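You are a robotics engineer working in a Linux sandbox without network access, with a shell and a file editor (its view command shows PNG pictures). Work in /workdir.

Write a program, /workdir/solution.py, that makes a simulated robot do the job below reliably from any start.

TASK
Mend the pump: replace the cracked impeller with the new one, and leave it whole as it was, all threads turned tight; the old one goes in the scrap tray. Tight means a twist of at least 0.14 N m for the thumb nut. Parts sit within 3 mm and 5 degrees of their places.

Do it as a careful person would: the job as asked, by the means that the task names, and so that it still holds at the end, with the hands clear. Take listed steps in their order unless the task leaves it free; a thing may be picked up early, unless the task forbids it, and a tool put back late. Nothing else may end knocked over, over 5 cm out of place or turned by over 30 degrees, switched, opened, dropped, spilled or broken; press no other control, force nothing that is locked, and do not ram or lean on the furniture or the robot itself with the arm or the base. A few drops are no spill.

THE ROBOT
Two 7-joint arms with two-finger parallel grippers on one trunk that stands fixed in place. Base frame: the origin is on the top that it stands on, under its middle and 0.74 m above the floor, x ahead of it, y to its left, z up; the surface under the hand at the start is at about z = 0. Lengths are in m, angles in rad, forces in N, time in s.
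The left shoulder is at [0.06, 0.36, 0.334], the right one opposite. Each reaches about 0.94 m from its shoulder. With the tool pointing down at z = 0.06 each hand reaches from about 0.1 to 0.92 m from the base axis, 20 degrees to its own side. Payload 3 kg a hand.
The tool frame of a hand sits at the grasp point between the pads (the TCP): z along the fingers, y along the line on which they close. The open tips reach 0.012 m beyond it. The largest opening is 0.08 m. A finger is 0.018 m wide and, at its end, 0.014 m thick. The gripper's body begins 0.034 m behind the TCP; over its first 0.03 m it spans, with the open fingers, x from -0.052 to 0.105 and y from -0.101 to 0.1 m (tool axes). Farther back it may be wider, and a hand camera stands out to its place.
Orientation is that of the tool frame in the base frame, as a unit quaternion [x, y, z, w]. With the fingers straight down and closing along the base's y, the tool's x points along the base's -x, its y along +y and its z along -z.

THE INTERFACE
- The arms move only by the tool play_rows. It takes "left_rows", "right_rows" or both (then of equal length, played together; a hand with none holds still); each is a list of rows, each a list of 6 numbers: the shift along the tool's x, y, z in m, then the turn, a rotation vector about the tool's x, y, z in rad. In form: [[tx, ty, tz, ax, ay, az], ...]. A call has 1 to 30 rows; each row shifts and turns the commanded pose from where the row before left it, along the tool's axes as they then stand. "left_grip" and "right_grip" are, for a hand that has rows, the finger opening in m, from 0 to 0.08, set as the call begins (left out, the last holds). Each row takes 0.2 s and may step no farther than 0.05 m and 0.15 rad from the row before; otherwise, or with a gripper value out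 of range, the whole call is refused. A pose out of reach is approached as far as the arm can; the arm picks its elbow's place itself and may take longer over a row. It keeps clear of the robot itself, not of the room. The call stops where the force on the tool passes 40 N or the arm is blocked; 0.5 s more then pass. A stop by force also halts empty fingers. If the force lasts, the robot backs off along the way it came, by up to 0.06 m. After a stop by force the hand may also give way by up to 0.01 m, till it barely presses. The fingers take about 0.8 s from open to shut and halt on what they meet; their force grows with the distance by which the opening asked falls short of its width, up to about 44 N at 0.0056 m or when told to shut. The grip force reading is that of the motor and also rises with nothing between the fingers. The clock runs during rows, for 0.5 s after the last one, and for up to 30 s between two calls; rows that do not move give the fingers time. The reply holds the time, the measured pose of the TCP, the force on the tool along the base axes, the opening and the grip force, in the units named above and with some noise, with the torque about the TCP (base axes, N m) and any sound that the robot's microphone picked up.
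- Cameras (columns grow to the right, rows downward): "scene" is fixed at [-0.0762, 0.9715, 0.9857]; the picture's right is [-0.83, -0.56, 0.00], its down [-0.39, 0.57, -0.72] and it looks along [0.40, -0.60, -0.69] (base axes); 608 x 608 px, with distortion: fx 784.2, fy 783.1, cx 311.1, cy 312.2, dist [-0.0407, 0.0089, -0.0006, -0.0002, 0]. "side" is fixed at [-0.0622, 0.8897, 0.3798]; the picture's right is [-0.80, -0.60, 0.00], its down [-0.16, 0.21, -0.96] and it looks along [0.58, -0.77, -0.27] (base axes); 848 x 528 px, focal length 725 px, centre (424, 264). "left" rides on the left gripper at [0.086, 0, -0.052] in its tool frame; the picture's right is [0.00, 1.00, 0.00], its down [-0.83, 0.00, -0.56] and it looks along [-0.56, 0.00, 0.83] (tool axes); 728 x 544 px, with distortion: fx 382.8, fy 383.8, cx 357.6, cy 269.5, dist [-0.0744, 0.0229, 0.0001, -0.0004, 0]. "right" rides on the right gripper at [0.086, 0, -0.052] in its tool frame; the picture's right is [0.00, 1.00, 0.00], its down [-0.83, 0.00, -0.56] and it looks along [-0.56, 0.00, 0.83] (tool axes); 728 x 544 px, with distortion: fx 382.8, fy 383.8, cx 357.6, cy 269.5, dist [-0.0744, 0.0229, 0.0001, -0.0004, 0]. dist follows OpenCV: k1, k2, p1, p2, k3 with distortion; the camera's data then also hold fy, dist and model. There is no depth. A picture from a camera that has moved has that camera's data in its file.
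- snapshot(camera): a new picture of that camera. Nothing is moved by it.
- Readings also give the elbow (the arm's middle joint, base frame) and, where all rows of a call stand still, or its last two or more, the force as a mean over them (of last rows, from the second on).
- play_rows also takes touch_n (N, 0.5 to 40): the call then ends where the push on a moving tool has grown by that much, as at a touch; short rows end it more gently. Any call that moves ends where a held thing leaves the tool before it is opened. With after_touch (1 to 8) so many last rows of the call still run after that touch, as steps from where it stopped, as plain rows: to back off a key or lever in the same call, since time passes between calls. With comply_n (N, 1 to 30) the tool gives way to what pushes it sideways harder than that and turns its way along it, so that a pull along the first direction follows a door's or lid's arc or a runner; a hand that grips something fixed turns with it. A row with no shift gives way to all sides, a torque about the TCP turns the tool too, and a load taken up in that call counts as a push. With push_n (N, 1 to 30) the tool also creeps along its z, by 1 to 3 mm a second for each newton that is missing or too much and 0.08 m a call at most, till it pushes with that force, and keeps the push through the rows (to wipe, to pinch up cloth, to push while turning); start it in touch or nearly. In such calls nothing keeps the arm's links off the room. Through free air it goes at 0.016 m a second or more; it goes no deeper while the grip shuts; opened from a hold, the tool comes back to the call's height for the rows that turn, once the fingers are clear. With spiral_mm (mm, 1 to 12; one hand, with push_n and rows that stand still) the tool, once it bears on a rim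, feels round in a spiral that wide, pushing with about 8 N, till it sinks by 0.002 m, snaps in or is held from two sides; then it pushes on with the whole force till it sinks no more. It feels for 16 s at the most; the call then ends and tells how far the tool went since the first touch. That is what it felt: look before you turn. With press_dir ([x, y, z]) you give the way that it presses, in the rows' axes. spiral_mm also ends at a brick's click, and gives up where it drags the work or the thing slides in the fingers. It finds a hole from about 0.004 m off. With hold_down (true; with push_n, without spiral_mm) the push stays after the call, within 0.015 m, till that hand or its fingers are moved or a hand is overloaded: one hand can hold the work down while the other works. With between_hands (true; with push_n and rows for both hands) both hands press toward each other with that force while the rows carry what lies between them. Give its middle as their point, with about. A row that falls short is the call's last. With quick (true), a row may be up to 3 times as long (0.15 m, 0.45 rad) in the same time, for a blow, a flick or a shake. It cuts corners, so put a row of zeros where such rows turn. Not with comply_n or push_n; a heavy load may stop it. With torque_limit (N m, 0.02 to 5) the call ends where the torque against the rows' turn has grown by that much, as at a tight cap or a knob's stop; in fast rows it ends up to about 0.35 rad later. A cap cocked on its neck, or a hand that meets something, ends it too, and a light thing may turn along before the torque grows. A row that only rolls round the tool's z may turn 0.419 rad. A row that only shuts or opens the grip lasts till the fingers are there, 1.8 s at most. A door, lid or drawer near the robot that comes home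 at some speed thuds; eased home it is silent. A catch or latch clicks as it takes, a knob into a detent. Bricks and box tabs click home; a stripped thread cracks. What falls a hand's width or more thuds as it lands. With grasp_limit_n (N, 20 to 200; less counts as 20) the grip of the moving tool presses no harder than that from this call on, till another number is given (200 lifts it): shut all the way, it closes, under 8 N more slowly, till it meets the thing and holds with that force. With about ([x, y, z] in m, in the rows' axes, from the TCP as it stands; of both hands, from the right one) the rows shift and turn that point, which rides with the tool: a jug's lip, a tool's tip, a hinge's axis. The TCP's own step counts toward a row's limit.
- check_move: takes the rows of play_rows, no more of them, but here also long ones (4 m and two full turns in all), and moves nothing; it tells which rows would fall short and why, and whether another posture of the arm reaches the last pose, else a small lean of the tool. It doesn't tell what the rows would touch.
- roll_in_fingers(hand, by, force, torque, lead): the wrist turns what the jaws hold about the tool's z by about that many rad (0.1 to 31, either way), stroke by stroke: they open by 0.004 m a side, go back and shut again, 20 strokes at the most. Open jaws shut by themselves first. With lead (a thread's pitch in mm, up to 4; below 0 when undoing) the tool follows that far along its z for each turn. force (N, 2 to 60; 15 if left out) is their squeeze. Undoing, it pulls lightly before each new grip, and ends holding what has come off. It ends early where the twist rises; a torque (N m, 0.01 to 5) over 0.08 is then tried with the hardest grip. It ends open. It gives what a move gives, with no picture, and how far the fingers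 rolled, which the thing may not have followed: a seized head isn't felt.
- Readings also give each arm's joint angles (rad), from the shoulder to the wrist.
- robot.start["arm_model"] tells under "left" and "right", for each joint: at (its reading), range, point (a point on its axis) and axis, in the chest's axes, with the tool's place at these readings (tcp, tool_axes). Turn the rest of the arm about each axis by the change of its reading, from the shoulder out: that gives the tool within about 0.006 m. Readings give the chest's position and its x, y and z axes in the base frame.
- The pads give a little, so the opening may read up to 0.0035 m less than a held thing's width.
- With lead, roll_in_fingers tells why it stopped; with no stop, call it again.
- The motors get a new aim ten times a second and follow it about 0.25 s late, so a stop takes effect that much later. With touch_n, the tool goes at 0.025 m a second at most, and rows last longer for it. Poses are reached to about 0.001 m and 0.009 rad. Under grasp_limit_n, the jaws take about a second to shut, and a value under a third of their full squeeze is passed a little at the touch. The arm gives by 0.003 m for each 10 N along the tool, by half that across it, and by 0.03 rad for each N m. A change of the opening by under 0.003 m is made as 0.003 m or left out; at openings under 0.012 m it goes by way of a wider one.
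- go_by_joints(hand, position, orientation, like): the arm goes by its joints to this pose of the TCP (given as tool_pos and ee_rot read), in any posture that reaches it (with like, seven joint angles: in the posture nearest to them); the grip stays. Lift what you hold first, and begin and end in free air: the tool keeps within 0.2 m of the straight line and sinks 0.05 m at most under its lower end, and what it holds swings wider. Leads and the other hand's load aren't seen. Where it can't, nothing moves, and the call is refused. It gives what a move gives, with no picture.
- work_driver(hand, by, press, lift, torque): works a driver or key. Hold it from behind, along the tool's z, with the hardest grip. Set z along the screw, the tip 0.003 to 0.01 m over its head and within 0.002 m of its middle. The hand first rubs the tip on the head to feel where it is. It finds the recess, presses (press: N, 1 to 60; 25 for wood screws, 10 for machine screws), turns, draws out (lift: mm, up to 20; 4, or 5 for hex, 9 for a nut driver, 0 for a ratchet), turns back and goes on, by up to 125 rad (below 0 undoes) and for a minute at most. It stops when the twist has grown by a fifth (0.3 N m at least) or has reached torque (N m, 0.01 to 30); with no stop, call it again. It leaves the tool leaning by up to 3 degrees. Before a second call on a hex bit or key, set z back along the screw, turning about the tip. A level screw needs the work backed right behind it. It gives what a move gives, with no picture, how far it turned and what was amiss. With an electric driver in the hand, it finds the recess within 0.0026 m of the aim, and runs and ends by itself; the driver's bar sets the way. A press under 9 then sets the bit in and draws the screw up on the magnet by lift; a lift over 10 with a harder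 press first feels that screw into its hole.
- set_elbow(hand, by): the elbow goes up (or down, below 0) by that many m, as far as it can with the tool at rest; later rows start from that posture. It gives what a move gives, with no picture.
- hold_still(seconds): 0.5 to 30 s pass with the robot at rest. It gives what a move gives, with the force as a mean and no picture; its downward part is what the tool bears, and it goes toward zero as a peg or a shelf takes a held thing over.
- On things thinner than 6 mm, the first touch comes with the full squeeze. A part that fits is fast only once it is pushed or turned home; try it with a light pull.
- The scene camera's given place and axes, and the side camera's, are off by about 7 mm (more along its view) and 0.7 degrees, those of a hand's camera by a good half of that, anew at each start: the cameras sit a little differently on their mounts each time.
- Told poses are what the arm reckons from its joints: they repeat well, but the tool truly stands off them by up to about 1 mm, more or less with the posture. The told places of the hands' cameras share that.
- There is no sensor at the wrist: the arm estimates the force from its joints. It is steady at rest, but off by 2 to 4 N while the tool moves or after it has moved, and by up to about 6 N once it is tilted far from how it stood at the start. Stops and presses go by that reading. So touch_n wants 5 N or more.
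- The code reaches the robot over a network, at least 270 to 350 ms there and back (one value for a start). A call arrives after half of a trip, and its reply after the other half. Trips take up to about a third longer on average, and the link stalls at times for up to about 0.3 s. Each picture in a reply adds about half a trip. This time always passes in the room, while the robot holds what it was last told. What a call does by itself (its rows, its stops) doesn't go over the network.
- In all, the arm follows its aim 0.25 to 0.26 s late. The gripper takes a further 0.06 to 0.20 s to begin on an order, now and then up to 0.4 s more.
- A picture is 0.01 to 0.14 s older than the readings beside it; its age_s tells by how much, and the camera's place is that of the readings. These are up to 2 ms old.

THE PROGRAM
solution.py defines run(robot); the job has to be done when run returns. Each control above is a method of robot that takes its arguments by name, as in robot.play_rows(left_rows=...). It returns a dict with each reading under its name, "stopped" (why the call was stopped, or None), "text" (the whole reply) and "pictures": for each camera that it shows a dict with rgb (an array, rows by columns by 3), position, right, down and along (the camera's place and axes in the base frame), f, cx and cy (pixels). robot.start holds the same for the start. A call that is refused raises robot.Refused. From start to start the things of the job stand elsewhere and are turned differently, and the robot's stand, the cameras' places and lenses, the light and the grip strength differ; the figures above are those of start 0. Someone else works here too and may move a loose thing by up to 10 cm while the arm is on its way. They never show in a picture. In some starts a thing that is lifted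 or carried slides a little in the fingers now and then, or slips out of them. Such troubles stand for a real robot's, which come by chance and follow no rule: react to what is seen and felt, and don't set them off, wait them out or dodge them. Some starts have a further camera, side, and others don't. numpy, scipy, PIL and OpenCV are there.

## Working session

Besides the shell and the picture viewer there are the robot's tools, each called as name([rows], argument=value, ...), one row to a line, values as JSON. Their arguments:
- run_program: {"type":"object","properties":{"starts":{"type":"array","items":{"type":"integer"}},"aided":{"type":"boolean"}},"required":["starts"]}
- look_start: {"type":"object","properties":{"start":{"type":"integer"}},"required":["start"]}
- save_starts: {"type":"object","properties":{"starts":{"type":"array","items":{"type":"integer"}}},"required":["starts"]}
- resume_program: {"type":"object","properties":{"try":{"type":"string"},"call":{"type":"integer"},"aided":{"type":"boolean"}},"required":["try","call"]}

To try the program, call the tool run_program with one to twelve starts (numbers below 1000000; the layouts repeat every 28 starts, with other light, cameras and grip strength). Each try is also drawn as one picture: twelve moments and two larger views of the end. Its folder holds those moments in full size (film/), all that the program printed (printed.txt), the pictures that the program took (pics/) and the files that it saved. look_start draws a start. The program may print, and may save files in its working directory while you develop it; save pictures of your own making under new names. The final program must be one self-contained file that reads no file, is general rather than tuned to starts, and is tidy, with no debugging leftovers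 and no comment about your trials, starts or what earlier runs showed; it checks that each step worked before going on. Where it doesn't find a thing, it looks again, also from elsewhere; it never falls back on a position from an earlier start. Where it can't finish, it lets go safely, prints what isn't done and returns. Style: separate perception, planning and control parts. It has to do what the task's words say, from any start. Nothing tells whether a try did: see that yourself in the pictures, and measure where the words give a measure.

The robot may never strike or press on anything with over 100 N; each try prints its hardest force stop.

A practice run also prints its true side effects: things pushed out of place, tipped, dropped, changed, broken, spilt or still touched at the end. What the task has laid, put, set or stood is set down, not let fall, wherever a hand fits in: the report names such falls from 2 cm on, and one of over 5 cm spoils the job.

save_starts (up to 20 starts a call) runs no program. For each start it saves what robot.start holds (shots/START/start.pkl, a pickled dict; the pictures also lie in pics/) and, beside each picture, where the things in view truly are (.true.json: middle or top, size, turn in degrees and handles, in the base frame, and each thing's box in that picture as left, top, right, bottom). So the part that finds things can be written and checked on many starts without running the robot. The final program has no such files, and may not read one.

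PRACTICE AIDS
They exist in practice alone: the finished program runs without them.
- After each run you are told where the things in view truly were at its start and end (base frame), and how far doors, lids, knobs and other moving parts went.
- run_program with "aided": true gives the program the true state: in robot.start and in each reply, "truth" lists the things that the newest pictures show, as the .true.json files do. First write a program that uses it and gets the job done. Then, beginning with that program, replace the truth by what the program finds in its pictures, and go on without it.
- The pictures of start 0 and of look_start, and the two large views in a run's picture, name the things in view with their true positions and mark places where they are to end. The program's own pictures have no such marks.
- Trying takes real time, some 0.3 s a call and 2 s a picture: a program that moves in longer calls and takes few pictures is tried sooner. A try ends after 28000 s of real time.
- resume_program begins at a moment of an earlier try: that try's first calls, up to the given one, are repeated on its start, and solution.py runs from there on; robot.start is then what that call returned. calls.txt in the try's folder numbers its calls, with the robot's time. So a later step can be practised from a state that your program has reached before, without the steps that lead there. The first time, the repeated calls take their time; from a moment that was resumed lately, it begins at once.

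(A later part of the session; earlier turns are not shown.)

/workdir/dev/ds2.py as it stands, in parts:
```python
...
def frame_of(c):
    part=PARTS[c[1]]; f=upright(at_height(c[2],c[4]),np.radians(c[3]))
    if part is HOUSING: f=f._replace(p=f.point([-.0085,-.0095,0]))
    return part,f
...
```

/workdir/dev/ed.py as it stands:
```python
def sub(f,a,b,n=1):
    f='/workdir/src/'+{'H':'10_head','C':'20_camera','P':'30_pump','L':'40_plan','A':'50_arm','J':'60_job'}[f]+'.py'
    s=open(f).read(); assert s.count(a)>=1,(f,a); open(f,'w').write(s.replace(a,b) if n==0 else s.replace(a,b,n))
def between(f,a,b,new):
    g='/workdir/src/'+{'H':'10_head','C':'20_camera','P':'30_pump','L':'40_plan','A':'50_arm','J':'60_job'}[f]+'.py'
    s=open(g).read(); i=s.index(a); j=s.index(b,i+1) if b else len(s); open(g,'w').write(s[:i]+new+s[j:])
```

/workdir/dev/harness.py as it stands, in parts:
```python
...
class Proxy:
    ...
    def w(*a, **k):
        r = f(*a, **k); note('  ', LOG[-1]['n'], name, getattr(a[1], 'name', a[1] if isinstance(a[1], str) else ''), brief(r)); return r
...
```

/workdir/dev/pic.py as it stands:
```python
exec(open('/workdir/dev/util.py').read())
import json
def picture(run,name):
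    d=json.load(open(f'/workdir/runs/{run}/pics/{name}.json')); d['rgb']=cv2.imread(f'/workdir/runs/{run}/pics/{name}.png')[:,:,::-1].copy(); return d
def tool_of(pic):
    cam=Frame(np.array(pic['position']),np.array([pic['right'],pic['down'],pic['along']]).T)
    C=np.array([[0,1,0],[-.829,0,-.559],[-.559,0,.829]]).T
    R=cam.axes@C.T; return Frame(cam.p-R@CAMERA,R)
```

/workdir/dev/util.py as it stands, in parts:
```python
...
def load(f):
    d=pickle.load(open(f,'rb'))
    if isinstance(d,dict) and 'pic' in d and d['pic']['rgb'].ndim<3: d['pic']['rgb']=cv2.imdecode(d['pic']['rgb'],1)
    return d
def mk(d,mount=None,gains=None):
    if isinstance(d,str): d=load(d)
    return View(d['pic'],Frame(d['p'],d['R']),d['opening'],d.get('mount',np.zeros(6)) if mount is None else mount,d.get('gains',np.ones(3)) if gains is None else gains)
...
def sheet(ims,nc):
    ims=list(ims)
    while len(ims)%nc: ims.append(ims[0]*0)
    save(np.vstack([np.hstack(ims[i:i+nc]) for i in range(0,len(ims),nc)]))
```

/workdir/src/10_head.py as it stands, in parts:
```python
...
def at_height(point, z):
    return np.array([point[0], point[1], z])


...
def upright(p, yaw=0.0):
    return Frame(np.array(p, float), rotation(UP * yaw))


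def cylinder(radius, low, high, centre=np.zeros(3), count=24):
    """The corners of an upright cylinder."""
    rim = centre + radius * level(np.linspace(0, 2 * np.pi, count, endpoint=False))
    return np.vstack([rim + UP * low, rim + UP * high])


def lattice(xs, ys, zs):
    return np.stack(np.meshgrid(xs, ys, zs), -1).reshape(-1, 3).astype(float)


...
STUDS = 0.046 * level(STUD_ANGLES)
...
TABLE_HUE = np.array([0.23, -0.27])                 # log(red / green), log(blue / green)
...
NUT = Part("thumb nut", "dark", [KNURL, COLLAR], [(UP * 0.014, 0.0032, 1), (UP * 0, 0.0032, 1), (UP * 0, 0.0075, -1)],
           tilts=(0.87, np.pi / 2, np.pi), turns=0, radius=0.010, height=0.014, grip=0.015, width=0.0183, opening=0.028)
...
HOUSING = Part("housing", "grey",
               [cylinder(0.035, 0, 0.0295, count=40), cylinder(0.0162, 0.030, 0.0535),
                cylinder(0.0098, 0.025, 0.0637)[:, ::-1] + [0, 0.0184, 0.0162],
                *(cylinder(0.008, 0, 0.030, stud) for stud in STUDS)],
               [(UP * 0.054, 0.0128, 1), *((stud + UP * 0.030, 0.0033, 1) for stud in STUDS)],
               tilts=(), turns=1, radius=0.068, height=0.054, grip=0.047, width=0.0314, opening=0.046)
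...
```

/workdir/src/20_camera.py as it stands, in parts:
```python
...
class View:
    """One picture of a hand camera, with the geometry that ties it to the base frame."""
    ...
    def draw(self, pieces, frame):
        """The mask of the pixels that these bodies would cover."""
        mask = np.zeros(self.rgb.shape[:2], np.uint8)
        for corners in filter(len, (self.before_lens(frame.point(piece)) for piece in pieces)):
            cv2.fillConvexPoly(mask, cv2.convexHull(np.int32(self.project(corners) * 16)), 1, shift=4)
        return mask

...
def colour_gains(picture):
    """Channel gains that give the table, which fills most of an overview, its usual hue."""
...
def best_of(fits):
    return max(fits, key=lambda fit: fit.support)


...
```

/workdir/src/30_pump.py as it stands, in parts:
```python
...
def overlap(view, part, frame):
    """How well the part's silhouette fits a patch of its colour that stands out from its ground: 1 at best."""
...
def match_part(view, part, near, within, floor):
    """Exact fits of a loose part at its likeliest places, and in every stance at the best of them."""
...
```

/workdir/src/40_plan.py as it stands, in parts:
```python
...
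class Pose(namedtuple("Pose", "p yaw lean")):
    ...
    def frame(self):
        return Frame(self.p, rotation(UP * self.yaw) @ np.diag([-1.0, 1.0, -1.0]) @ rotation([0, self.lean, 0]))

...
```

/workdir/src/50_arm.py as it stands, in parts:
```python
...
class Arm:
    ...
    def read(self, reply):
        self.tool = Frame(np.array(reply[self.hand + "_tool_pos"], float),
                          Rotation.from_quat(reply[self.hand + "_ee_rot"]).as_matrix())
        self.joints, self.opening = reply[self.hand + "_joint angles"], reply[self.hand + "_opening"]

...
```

```bash
cd /workdir; for s in 223 224 231 240 247 256 220 243; do echo "-- $s: $(grep -E 'None|False|SETB' runs/036_start$s/note.txt | tr '\n' ';')  $(grep calibrate runs/036_start$s/note.txt | grep -o 's=[0-9.]*' | tr '\n' ' ')"; done
cat > dev/hue.py <<'E'
exec(open('/workdir/dev/dt.py').read().split("\ndef one")[0])
from multiprocessing import Pool
def stat(v,m,usual):
    m=(m>0)&(v.cues['seen']>0)
    if m.sum()<150: return None
    i=np.random.default_rng(0).choice(m.sum(),40)
    return np.stack([v.cues['redness'][m][i],v.cues['blueness'][m][i],v.cues['light'][m][i]-usual,v.cues['light'][m][i]],1)
def one(f):
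    d=load(f)
    if not d.get('truth') or 'mount' not in d or not np.any(d['mount']) or d['item']: return []
    v=mk(d); out=[]; w=v.cues['wood']>0; usual=np.median(v.cues['light'][w]) if w.any() else 4.5
    er=lambda m,k=7: cv2.erode(m,np.ones((k,k),np.uint8))
    T={}
    for t in d['truth']:
        if 'centre' in t: T.setdefault(t['name'],[]).append(t)
    occ=np.zeros(w.shape,np.uint8); P=None
    if 'pump jig' in T:
        t=T['pump jig'][0]; P=upright(at_height(t['centre'],0),np.radians(t['yaw']))
        occ=v.draw([cylinder(0.045, 0.0, 0.06, np.array([-0.03, 0, 0])),cylinder(.06,0,.10),cylinder(.018,.04,.109),cylinder(.012,.06,.085,np.array([.06,.018,0]))],P)
        out.append(('plate',stat(v,er(v.draw([lattice([-.09,.09],[-.066,.066],[.0087])],P))*(1-occ)*(1-v.draw([lattice([.05,.095],[-.03,.03],[.0087])],P)),usual)))
    for n,ts in T.items():
        for t in ts:
            c=np.array(t['centre'])
            if np.linalg.norm(c-v.camera.p)>.3 or t['tilt']>3: continue
            if n in PARTS:
                part,fr=frame_of((0,n,c,t['yaw'],0))[:2]
                if part is HOUSING: m=v.draw([cylinder(.033,.03,.03)],fr)*(1-v.draw([cylinder(.018,.03,.055)]+[cylinder(.011,.03,.045,s) for s in STUDS],fr))*(1 if c[2]>.05 else 1-occ)
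                elif part is NUT: m=v.draw([cylinder(.008,.014,.014)],fr)*(1-v.draw([cylinder(.0045,.014,.014)],fr))*(1 if c[2]>.05 else 1-occ)
                elif c[2]>.05 and T.get('pump housing',[{'centre':[0,0,0]}])[0]['centre'][2]>.05: continue
                else: m=er(v.draw(part.pieces,fr),5)*(1 if c[2]>.05 else 1-occ)
                out.append((n,stat(v,m,usual)))
            if n.endswith('tray'):
                fr=upright(at_height(c,0),np.radians(t['yaw'])); out.append((n,stat(v,v.draw([lattice([-.065,.065],[-.02,.0],[.004])],fr)*(1-occ),usual)))
    if P is not None:
        ring_=v.draw([lattice([-.115,.115],[-.09,.09],[0])],P)*(1-v.draw([lattice([-.1,.1],[-.075,.075],[0,.01])],P))*(1-occ)
        out.append(('wood',stat(v,ring_,usual)))
    return [(f,n,s) for n,s in out if s is not None]
if __name__=='__main__':
    cv2.setNumThreads(1)
    F=[f for p in sys.argv[1].split(',') for f in sorted(glob.glob(f'/workdir/runs/{p}/v*.pkl'))[::int(sys.argv[3])]]
    with Pool(2) as p: R=[x for r in p.map(one,F,4) for x in r]
    pickle.dump(R,open(sys.argv[2],'wb')); print(len(F),len(R))
E
python dev/hue.py '036_*' /tmp/h_sun.pkl 1 && python dev/hue.py '025_*,026_*,029_*,031_*' /tmp/h_old.pkl 3; python -c "import matplotlib; print(matplotlib.__version__)"
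```

```text
-- 223:   s=0.72 s=0.86 
-- 224: SETBACK call 37 a move was refused: it found no way there; nothing moved;  s=0.77 s=0.88 
-- 231:   s=0.90 s=0.85 
-- 240:   s=0.90 s=0.89 
-- 247:   s=0.87 s=0.83 
-- 256:   s=0.82 s=0.81 
-- 220:   s=0.89 s=0.84 
-- 243:   s=0.84 s=0.78 multiprocessing.pool.RemoteTraceback: 
"""
Traceback (most recent call last):
  File "/workdir/dev/hue.py", line 24, in one
    if np.linalg.norm(c-v.camera.p)>.3 or t['tilt']>3: continue
                                          ~^^^^^^^^
KeyError: 'tilt'
"""

The above exception was the direct cause of the following exception:

Traceback (most recent call last):
  File "/workdir/dev/hue.py", line 41, in <module>
    with Pool(2) as p: R=[x for r in p.map(one,F,4) for x in r]
                                     ~~~~~^^^^^^^^^
KeyError: 'tilt'
Traceback (most recent call last):
  File "<string>", line 1, in <module>
    import matplotlib; print(matplotlib.__version__)
    ^^^^^^^^^^^^^^^^^
ModuleNotFoundError: No module named 'matplotlib'
```

```bash
cd /workdir && sed -i "s/or t\['tilt'\]>3: continue/or t.get('tilt',99)>3: continue/" dev/hue.py && python dev/hue.py '036_*' /tmp/h_sun.pkl 1 && python dev/hue.py '025_*,026_*,029_*,031_*' /tmp/h_old.pkl 3
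cat > dev/hue2.py <<'E'
import pickle,cv2,numpy as np,sys
A,B=pickle.load(open('/tmp/h_old.pkl','rb')),pickle.load(open('/tmp/h_sun.pkl','rb'))
cols={'wood':(0,120,255),'pump housing':(200,200,200),'thumb nut':(255,0,255),'new impeller':(255,255,0),'cracked impeller':(0,255,255),'plate':(0,200,0),'spares tray':(255,80,0),'scrap tray':(0,0,255)}
def panel(R,fx,fy,xr,yr,title,names):
    im=np.zeros((480,560,3),np.uint8)
    X=lambda x:((x-xr[0])/(xr[1]-xr[0])*560).astype(int); Y=lambda y:(479-(y-yr[0])/(yr[1]-yr[0])*479).astype(int)
    sx=.1; sy=.1 if yr[1]-yr[0]<2 else .5
    for x in np.arange(np.ceil(xr[0]/sx)*sx,xr[1],sx): u=int(X(np.array(x))); cv2.line(im,(u,0),(u,480),(50,50,50)); cv2.putText(im,'%.1f'%x,(u,475),0,.35,(255,255,255))
    for y in np.arange(np.ceil(yr[0]/sy)*sy,yr[1],sy): u=int(Y(np.array(y))); cv2.line(im,(0,u),(560,u),(50,50,50)); cv2.putText(im,'%.1f'%y,(0,u),0,.35,(255,255,255))
    for n in names:
        S=[s for f,m,s in R if m==n]
        if not S: continue
        S=np.vstack(S); S=S[np.random.default_rng(0).permutation(len(S))[:5000]]
        x,y=X(fx(S)),Y(fy(S)); k=(x>=0)&(x<560)&(y>=0)&(y<480); im[y[k],x[k]]=cols[n]
    cv2.putText(im,title,(40,14),0,.5,(255,255,255)); return im
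rows=[]
for R,t in ((A,'old'),(B,'sun')):
    rows.append(np.hstack([panel(R,lambda s:s[:,0],lambda s:s[:,1],(-.45,.65),(-.8,.35),t+' red/blue',cols),
      panel(R,lambda s:(s[:,0]-s[:,1])/2,lambda s:s[:,2],(-.3,.7),(-2,2),t+' warm/light-usual',['wood','pump housing','thumb nut','cracked impeller']),
      panel(R,lambda s:(s[:,0]-s[:,1])/2,lambda s:s[:,2],(-.3,.7),(-2,2),t+' warm/light-usual',['wood','plate','new impeller'])]))
cv2.imwrite('/tmp/a.png',np.vstack(rows))
E
python dev/hue2.py
```

```text
140 163
689 1837
```

View /tmp/a.png

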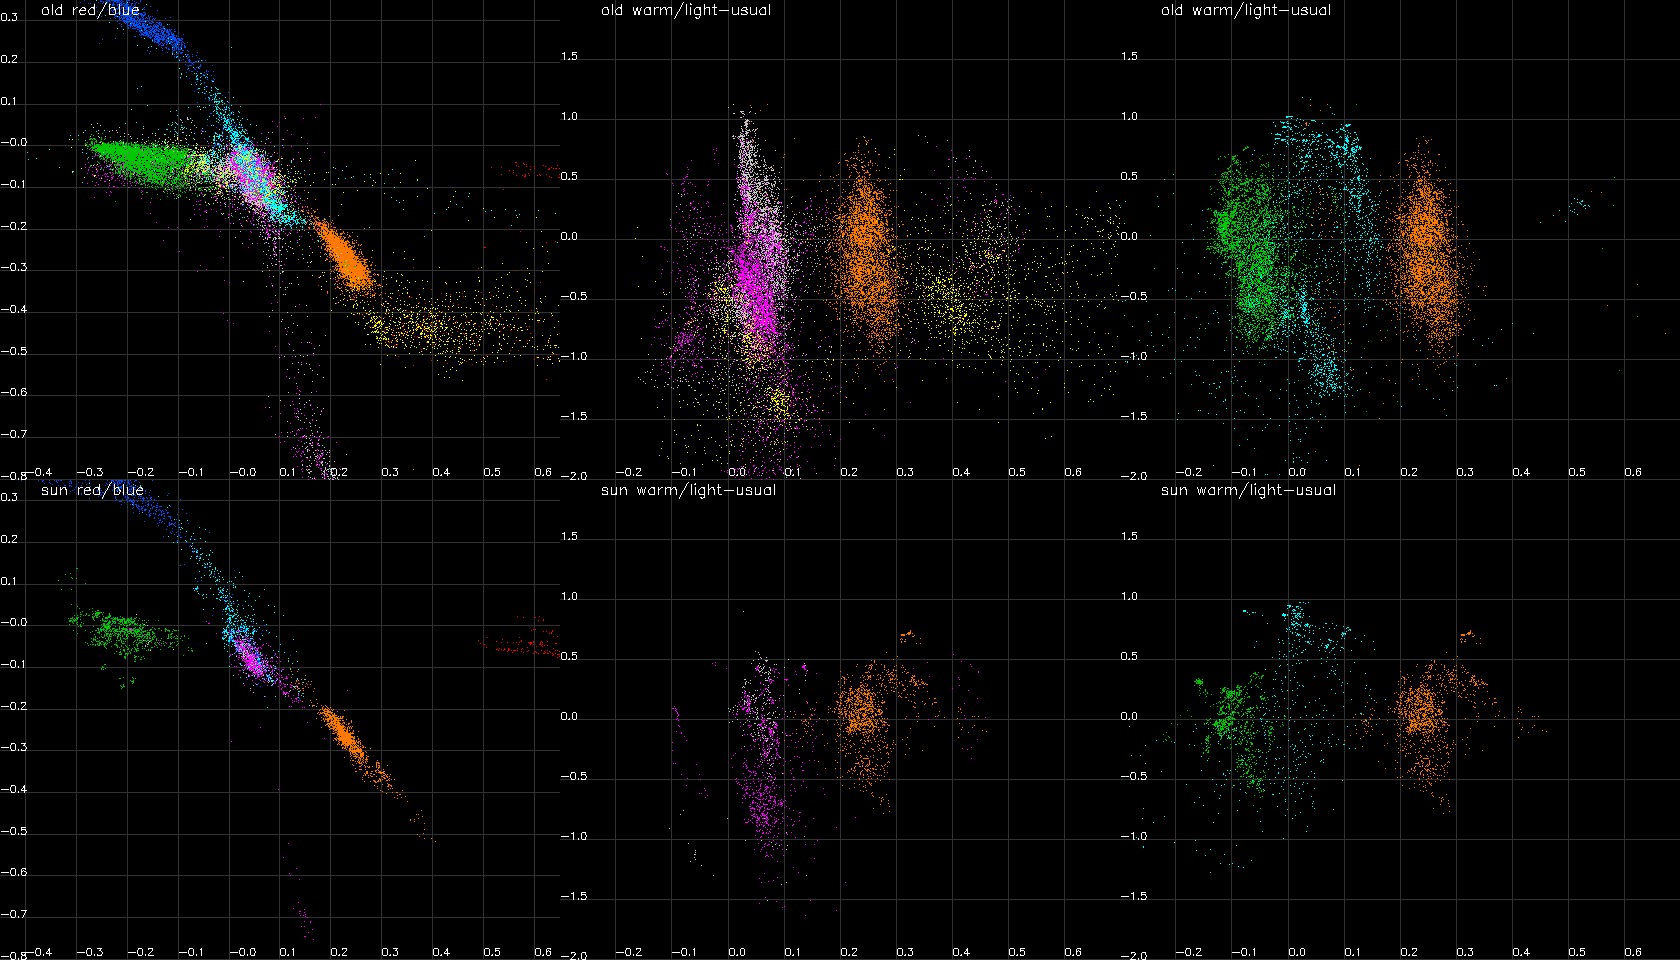

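```bash
cd /workdir && python - <<'E'
exec(open('/workdir/dev/util.py').read())
ims=[]
for s in (223,224,231,240,247,256):
    F=sorted(glob.glob(f'runs/036_start{s}/v*.pkl'))
    for f in [F[0],F[1],F[2],F[6],F[10],F[-1]]:
        d=load(f); im=cv2.resize(d['pic']['rgb'],(280,210),interpolation=cv2.INTER_AREA); cv2.putText(im,f'{s} {f[-8:-4]}',(2,12),0,.45,(255,255,255)); ims.append(im)
sheet(ims,6)
E
```

```text
(no output)
```

View /workdir/pics/a.png

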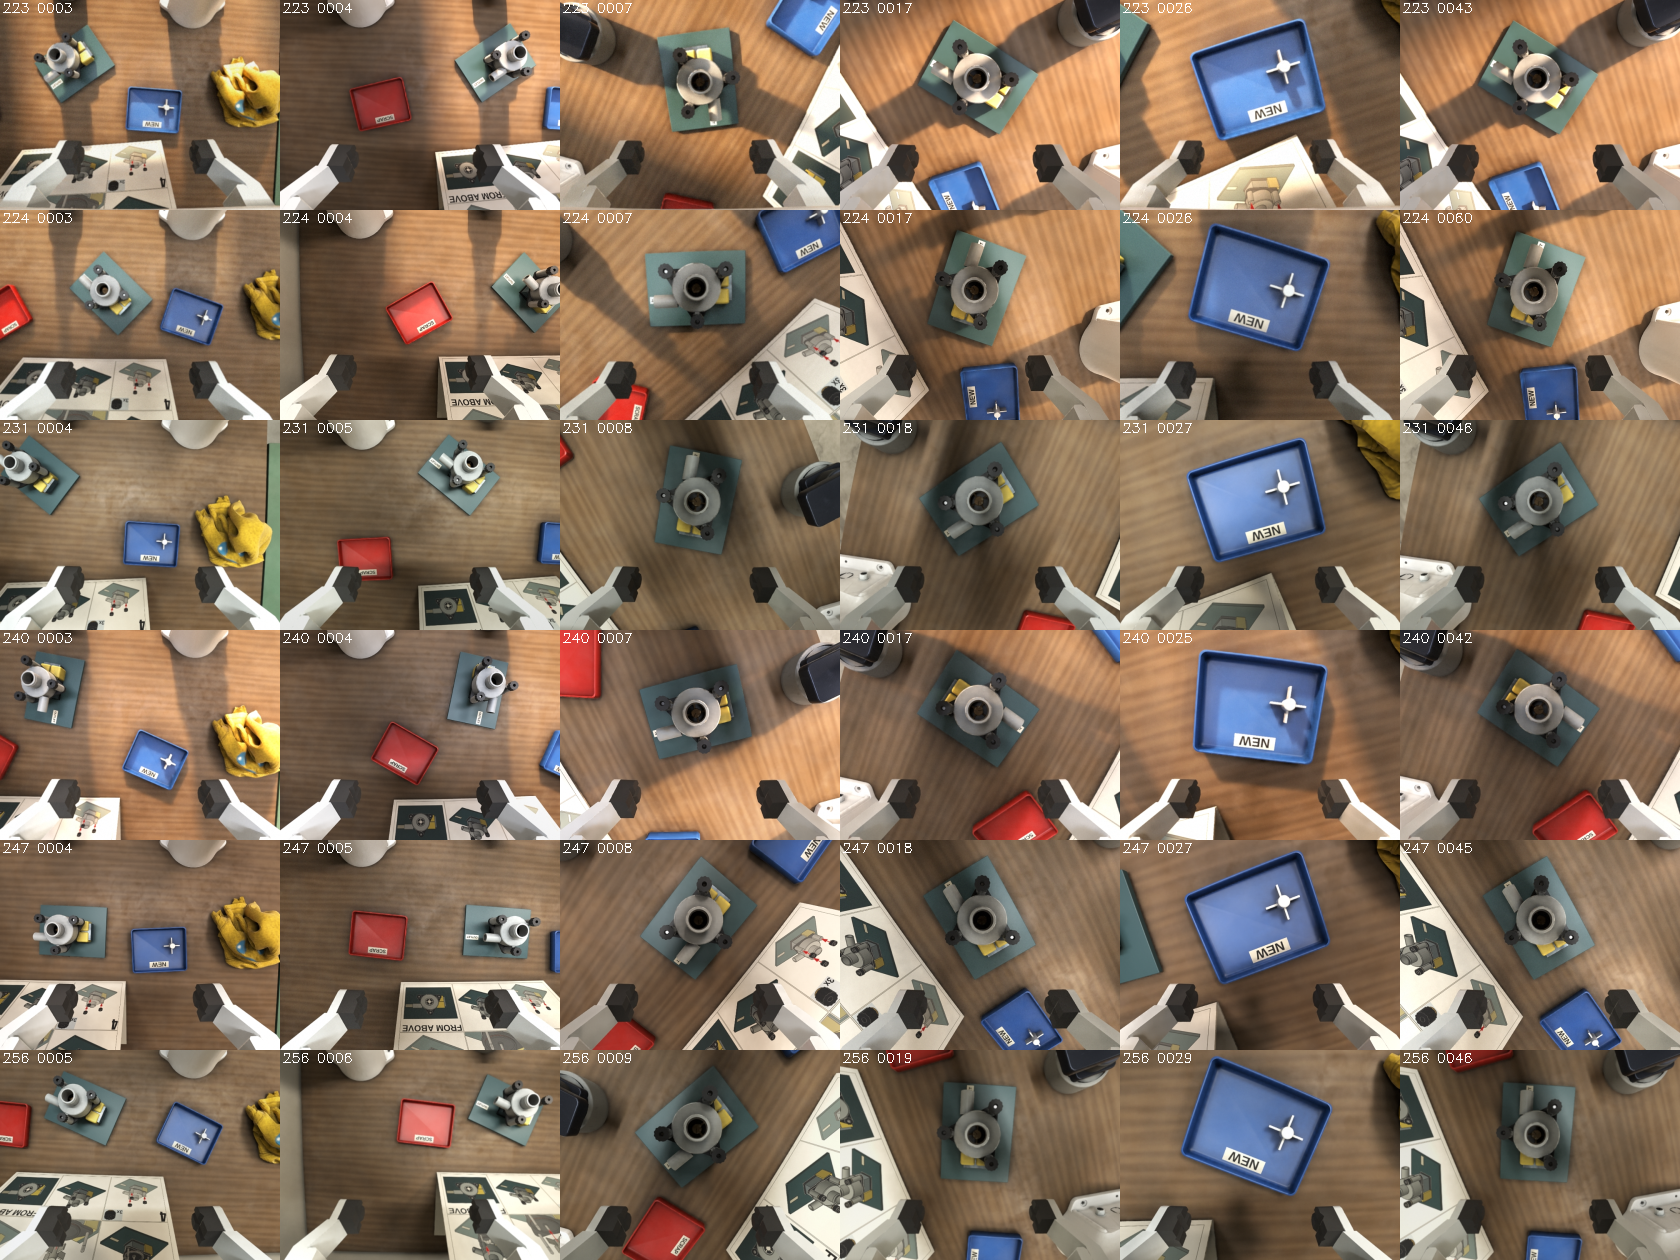

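```bash
cd /workdir && cat > dev/sun.py <<'E'
exec(open('/workdir/dev/pic.py').read())
from multiprocessing import Pool
def curve(v,gains,lo=.10,q=.6,n=6):
    red,blue,light=(v.cues[k][::4,::4] for k in ('redness','blueness','light'))
    warm=(red-blue)/2
    W=(np.abs(red+blue+.04)<.1)&(warm>lo)&(warm<.6)&(v.cues['seen'][::4,::4]>0)
    G=np.array_split(np.argsort(light[W]),n)
    return W.mean(),np.array([np.median(light[W][g]) for g in G]),np.array([np.quantile(warm[W][g],q) for g in G]),np.array([np.median((red+blue)[W][g]) for g in G])
def one(f):
    d=load(f)
    if 'gains' not in d: return
    return (f,*curve(mk(d),d['gains']))
if __name__=='__main__':
    cv2.setNumThreads(1)
    for pat,st in (('036_start2[24][034]',1),('02[5-9]_*',5)):
        F=sorted(glob.glob(f'/workdir/runs/{pat}/v*.pkl'))[::st]
        with Pool(2) as p: R=[r for r in p.map(one,F,4) if r]
        if st==1:
            for r in R[::2]: print(r[0][14:],'%.2f'%r[1],r[2].round(2),r[3].round(2),r[4].round(2))
        else:
            print(len(R)); A=np.array([r[3] for r in R]); print(np.quantile(A,[0,.01,.05,.5,.95,.99,1],axis=0).round(3)); print(np.quantile([r[1] for r in R],[0,.01,.05,.5]))
            for r in sorted(R,key=lambda r:r[3][0])[:8]+sorted(R,key=lambda r:-r[3].max())[:8]: print(r[0][14:],'%.2f'%r[1],r[2].round(2),r[3].round(2))
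E
python dev/sun.py
```

```text
036_start220/v0004.pkl 0.57 [4.4  4.57 4.67 4.75 4.84 4.98] [0.29 0.27 0.27 0.27 0.26 0.23] [-0.04 -0.04 -0.04 -0.03 -0.04 -0.05]
036_start220/v0008.pkl 0.64 [4.23 4.44 4.66 4.75 4.81 4.91] [0.25 0.25 0.26 0.26 0.26 0.28] [-0.02 -0.03 -0.03 -0.03 -0.03 -0.05]
036_start220/v0012.pkl 0.55 [4.18 4.6  4.82 4.9  4.97 5.07] [0.2  0.25 0.25 0.26 0.29 0.29] [-0.03 -0.02 -0.02 -0.03 -0.05 -0.06]
036_start220/v0018.pkl 0.62 [4.05 4.33 4.53 4.67 4.76 4.84] [0.26 0.25 0.27 0.26 0.25 0.27] [-0.04 -0.03 -0.05 -0.04 -0.04 -0.04]
036_start220/v0022.pkl 0.60 [4.2  4.48 4.59 4.67 4.76 4.9 ] [0.21 0.24 0.25 0.26 0.26 0.24] [-0.03 -0.04 -0.05 -0.05 -0.05 -0.06]
036_start220/v0028.pkl 0.67 [4.22 4.48 4.61 4.73 4.84 4.94] [0.28 0.34 0.34 0.28 0.27 0.27] [-0.03 -0.05 -0.06 -0.04 -0.04 -0.05]
036_start220/v0032.pkl 0.53 [4.17 4.44 4.57 4.67 4.79 4.91] [0.27 0.27 0.27 0.27 0.28 0.26] [-0.04 -0.07 -0.07 -0.07 -0.07 -0.07]
036_start220/v0041.pkl 0.62 [4.11 4.35 4.52 4.67 4.78 4.89] [0.27 0.3  0.31 0.3  0.28 0.24] [-0.02 -0.03 -0.03 -0.03 -0.03 -0.03]
036_start220/v0048.pkl 0.62 [4.13 4.4  4.59 4.74 4.82 4.91] [0.26 0.25 0.27 0.26 0.25 0.26] [-0.04 -0.03 -0.05 -0.04 -0.04 -0.04]
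036_start223/v0004.pkl 0.70 [4.15 4.33 4.43 4.58 4.93 5.18] [0.27 0.25 0.25 0.23 0.32 0.35] [-0.04 -0.03 -0.04 -0.01 -0.03 -0.07]
036_start223/v0009.pkl 0.46 [4.39 4.61 4.83 4.94 5.   5.07] [0.18 0.21 0.28 0.31 0.31 0.3 ] [-0.01 -0.02 -0.03 -0.06 -0.07 -0.08]
036_start223/v0013.pkl 0.57 [4.34 4.81 4.92 4.99 5.05 5.14] [0.15 0.28 0.32 0.31 0.29 0.25] [-0.02 -0.03 -0.07 -0.08 -0.07 -0.05]
036_start223/v0019.pkl 0.55 [4.26 4.58 4.78 4.93 5.05 5.17] [0.24 0.33 0.41 0.39 0.38 0.35] [-0.02 -0.04 -0.07 -0.08 -0.08 -0.08]
036_start223/v0023.pkl 0.62 [4.07 4.42 4.78 4.99 5.09 5.17] [0.26 0.27 0.42 0.38 0.37 0.35] [-0.04 -0.03 -0.06 -0.08 -0.08 -0.08]
036_start223/v0028.pkl 0.47 [4.42 4.54 4.62 4.77 4.98 5.08] [0.18 0.17 0.17 0.26 0.28 0.25] [-0.01 -0.01 -0.01 -0.02 -0.05 -0.05]
036_start223/v0036.pkl 0.49 [4.08 4.24 4.66 4.83 5.04 5.22] [0.27 0.25 0.23 0.35 0.34 0.32] [-0.04 -0.03 -0.02 -0.02 -0.04 -0.06]
036_start223/v0041.pkl 0.69 [4.21 4.31 4.38 4.46 4.71 5.03] [0.27 0.26 0.26 0.24 0.24 0.34] [-0.04 -0.03 -0.03 -0.03 -0.   -0.06]
036_start224/v0003.pkl 0.62 [4.51 4.67 4.77 4.87 5.01 5.09] [0.24 0.25 0.25 0.27 0.31 0.3 ] [-0.03 -0.04 -0.03 -0.04 -0.07 -0.08]
036_start224/v0007.pkl 0.57 [4.35 4.55 4.66 4.84 4.97 5.04] [0.25 0.26 0.27 0.31 0.32 0.31] [-0.03 -0.04 -0.04 -0.06 -0.08 -0.09]
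036_start224/v0011.pkl 0.55 [4.3  4.46 4.56 4.69 4.82 4.92] [0.24 0.26 0.29 0.35 0.35 0.33] [-0.04 -0.04 -0.05 -0.07 -0.09 -0.09]
036_start224/v0017.pkl 0.60 [4.28 4.54 4.71 4.97 5.07 5.14] [0.25 0.28 0.32 0.33 0.33 0.3 ] [-0.03 -0.04 -0.05 -0.08 -0.08 -0.07]
036_start224/v0021.pkl 0.57 [4.25 4.61 4.76 4.9  5.05 5.12] [0.24 0.27 0.29 0.35 0.32 0.31] [-0.04 -0.04 -0.04 -0.09 -0.08 -0.08]
036_start224/v0026.pkl 0.59 [4.03 4.4  4.57 4.66 4.77 4.93] [0.26 0.26 0.26 0.25 0.27 0.29] [-0.05 -0.04 -0.04 -0.03 -0.03 -0.05]
036_start224/v0031.pkl 0.68 [3.98 4.26 4.43 4.59 4.76 5.01] [0.28 0.26 0.25 0.27 0.3  0.3 ] [-0.08 -0.04 -0.03 -0.04 -0.04 -0.07]
036_start224/v0043.pkl 0.59 [4.09 4.45 4.63 4.72 4.83 4.99] [0.25 0.26 0.26 0.25 0.27 0.29] [-0.05 -0.04 -0.04 -0.03 -0.03 -0.05]
036_start224/v0048.pkl 0.68 [3.95 4.22 4.4  4.56 4.73 4.98] [0.28 0.26 0.25 0.27 0.3  0.3 ] [-0.08 -0.04 -0.03 -0.04 -0.04 -0.07]
036_start224/v0054.pkl 0.45 [4.13 4.28 4.46 4.62 4.73 4.98] [0.23 0.25 0.28 0.27 0.27 0.12] [-0.03 -0.03 -0.05 -0.05 -0.04 -0.05]
036_start224/v0060.pkl 0.60 [4.34 4.59 4.76 5.03 5.12 5.2 ] [0.25 0.28 0.32 0.33 0.32 0.3 ] [-0.03 -0.04 -0.05 -0.08 -0.08 -0.07]
036_start240/v0004.pkl 0.70 [4.28 4.47 4.56 4.69 4.84 5.16] [0.26 0.25 0.25 0.23 0.23 0.33] [-0.04 -0.04 -0.04 -0.02 -0.02 -0.06]
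036_start240/v0009.pkl 0.56 [4.33 4.63 4.79 5.   5.15 5.25] [0.26 0.25 0.26 0.33 0.35 0.34] [-0.03 -0.03 -0.03 -0.05 -0.08 -0.09]
036_start240/v0013.pkl 0.68 [4.24 4.47 4.66 4.92 5.17 5.28] [0.27 0.25 0.24 0.21 0.34 0.12] [-0.04 -0.04 -0.03 -0.05 -0.07 -0.07]
036_start240/v0019.pkl 0.60 [4.34 4.47 4.55 4.66 4.83 5.01] [0.23 0.23 0.23 0.26 0.36 0.33] [-0.03 -0.04 -0.05 -0.05 -0.06 -0.08]
036_start240/v0023.pkl 0.60 [4.31 4.55 4.68 4.85 4.96 5.08] [0.2  0.22 0.23 0.39 0.35 0.32] [-0.03 -0.04 -0.04 -0.08 -0.08 -0.08]
036_start240/v0027.pkl 0.66 [4.62 4.73 4.8  4.89 5.03 5.17] [0.25 0.25 0.26 0.35 0.3  0.3 ] [-0.04 -0.04 -0.04 -0.04 -0.05 -0.06]
036_start240/v0034.pkl 0.39 [4.3  4.55 4.72 4.86 4.94 5.02] [0.26 0.26 0.29 0.39 0.4  0.39] [-0.02 -0.03 -0.04 -0.04 -0.06 -0.08]
036_start240/v0038.pkl 0.63 [4.37 4.57 4.65 4.74 4.87 4.99] [0.27 0.26 0.26 0.24 0.22 0.21] [-0.04 -0.04 -0.04 -0.02 -0.01 -0.03]
036_start243/v0005.pkl 0.61 [4.55 4.65 4.72 4.82 4.93 5.05] [0.28 0.29 0.26 0.25 0.25 0.23] [-0.05 -0.05 -0.04 -0.03 -0.04 -0.05]
036_start243/v0009.pkl 0.62 [4.3  4.49 4.61 4.68 4.74 4.86] [0.26 0.26 0.26 0.26 0.25 0.24] [-0.04 -0.05 -0.04 -0.04 -0.04 -0.05]
036_start243/v0013.pkl 0.58 [4.25 4.54 4.63 4.69 4.75 4.84] [0.21 0.25 0.26 0.26 0.26 0.25] [-0.02 -0.04 -0.04 -0.04 -0.04 -0.05]
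036_start243/v0019.pkl 0.60 [4.38 4.52 4.65 4.72 4.77 4.83] [0.27 0.28 0.26 0.26 0.26 0.26] [-0.04 -0.05 -0.04 -0.03 -0.03 -0.04]
036_start243/v0023.pkl 0.60 [4.22 4.44 4.51 4.58 4.69 4.8 ] [0.26 0.27 0.28 0.28 0.28 0.25] [-0.03 -0.04 -0.05 -0.05 -0.04 -0.03]
036_start243/v0029.pkl 0.62 [4.28 4.5  4.65 4.74 4.84 4.94] [0.28 0.3  0.29 0.28 0.26 0.24] [-0.04 -0.05 -0.05 -0.04 -0.03 -0.04]
036_start243/v0033.pkl 0.68 [4.21 4.38 4.46 4.52 4.58 4.69] [0.26 0.27 0.28 0.28 0.28 0.28] [-0.02 -0.03 -0.05 -0.05 -0.05 -0.05]
036_start243/v0041.pkl 0.65 [4.37 4.5  4.6  4.7  4.8  4.92] [0.26 0.27 0.27 0.26 0.24 0.24] [-0.04 -0.05 -0.05 -0.04 -0.03 -0.05]
036_start243/v0048.pkl 0.60 [4.33 4.46 4.59 4.67 4.72 4.78] [0.27 0.28 0.27 0.26 0.26 0.25] [-0.04 -0.05 -0.04 -0.03 -0.03 -0.03]<string>:113: RuntimeWarning: invalid value encountered in cast
numpy/_core/fromnumeric.py:3860: RuntimeWarning: Mean of empty slice.
  return _methods._mean(a, axis=axis, dtype=dtype,
numpy/_core/_methods.py:144: RuntimeWarning: invalid value encountered in divide
  ret = ret.dtype.type(ret / rcount)
<string>:113: RuntimeWarning: invalid value encountered in cast
numpy/_core/fromnumeric.py:3860: RuntimeWarning: Mean of empty slice.
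  return _methods._mean(a, axis=axis, dtype=dtype,
numpy/_core/_methods.py:144: RuntimeWarning: invalid value encountered in divide
  ret = ret.dtype.type(ret / rcount)
multiprocessing.pool.RemoteTraceback: 
"""
Traceback (most recent call last):
  File "/workdir/dev/sun.py", line 12, in one
    return (f,*curve(mk(d),d['gains']))
               ~~~~~^^^^^^^^^^^^^^^^^^
  File "/workdir/dev/sun.py", line 8, in curve
    return W.mean(),np.array([np.median(light[W][g]) for g in G]),np.array([np.quantile(warm[W][g],q) for g in G]),np.array([np.median((red+blue)[W][g]) for g in G])
                                                                            ~~~~~~~~~~~^^^^^^^^^^^^^^
IndexError: index -1 is out of bounds for axis 0 with size 0
"""

The above exception was the direct cause of the following exception:

Traceback (most recent call last):
  File "/workdir/dev/sun.py", line 17, in <module>
    with Pool(2) as p: R=[r for r in p.map(one,F,4) if r]
                                     ~~~~~^^^^^^^^^
IndexError: index -1 is out of bounds for axis 0 with size 0
```

```bash
cd /workdir && python - <<'E'
exec(open('/workdir/dev/ed.py').read())
between('C','def colour_cues(rgb):','    wood = (red > 0.09)','''def sunshine(red, blue, light):
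    """How much warmer than usual each pixel is lit, going by wood that is as bright: sun is brighter and warmer than
    shade. No pixel is taken to be cooler than grey for that."""
    warmth = (red - blue) / 2
    wood = (np.abs(red + blue - TABLE_HUE.sum()) < 0.1) & (warmth > 0.1)
    if wood.mean() < 0.1:
        return 0.0
    samples = np.stack([light[wood], warmth[wood]], 1)[::16]
    levels, warmths = np.transpose([np.median(each, 0) for each in np.array_split(samples[samples[:, 0].argsort()], 6)])
    excess = np.maximum.accumulate(warmths) - np.ptp(TABLE_HUE) / 2
    excess -= np.clip(excess, -0.03, 0.015)
    return np.minimum(np.interp(light, levels, excess), np.maximum(warmth - 0.04, 0))


def colour_cues(rgb):
    """Masks of the colours that matter, and the pictures in which edges are traced."""
    r, g, b = np.moveaxis(cv2.GaussianBlur(rgb, (0, 0), 0.8) + 6, 2, 0)
    red, blue, light = np.log(r / g), np.log(b / g), np.log(rgb.mean(2) + 12)
    sun = np.float32(sunshine(red, blue, light))
    red, blue = red - sun, blue + sun
''')
E
python - <<'E'
exec(open('/workdir/dev/pic.py').read())
R='032_start103'
G={h:colour_gains(picture(R,n)) for h,n in (('left','005_left'),('right','006_right'))}; print(G)
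ims=[]
def masks(v):
    im=np.zeros_like(v.rgb)
    for k,c in (('wood',(150,90,40)),('tan',(255,200,0)),('teal',(0,150,100)),('blue',(0,0,255)),('red',(255,0,0)),('grey',(200,200,200))): im[v.cues[k]>0]=c
    im[v.cues['dark']>0]*=.4
    return cv2.resize(np.hstack([v.rgb,im]).astype(np.uint8),None,fx=.55,fy=.55,interpolation=cv2.INTER_AREA)
for n in ('606_left','610_left','599_right','601_right'):
    p=picture(R,n); v=View(p,tool_of(p),.046,np.zeros(6),G[n.split('_')[1]])
    fits=match_part(v,HOUSING,np.array([.2,-.165,0]),.03,lambda p:0.)
    b=best_of(fits); m=v.draw(HOUSING.pieces,b.frame)>0
    print(n,b.frame.p,np.degrees(b.frame.yaw),b.support,overlap(v,HOUSING,b.frame),'grey share',v.cues['grey'][m].mean())
    ims.append(masks(v))
for f in ('223/v0003','223/v0019','240/v0003','240/v0007'): ims.append(masks(mk(f'runs/036_start{f}.pkl')))
sheet(ims,2)
E
```

```text
{'left': array([1.0361, 1.    , 1.0076]), 'right': array([1.0083, 1.    , 1.0335])}
606_left [ 0.2116 -0.1705  0.0014] 59.654240523922816 1.5416713042196375 0.9004188191301741 grey share 0.898723
610_left [ 0.2109 -0.1674  0.0016] 59.33071607961629 1.5423290683322275 0.893124296960458 grey share 0.86306196
599_right [ 0.2152 -0.1678  0.0034] 59.378466794018735 1.6401086598332335 0.9091065721505613 grey share 0.83011115
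601_right [ 0.2154 -0.1679  0.0033] 59.342698439109455 1.6715416457419663 0.9213293315169131 grey share 0.8288429
```

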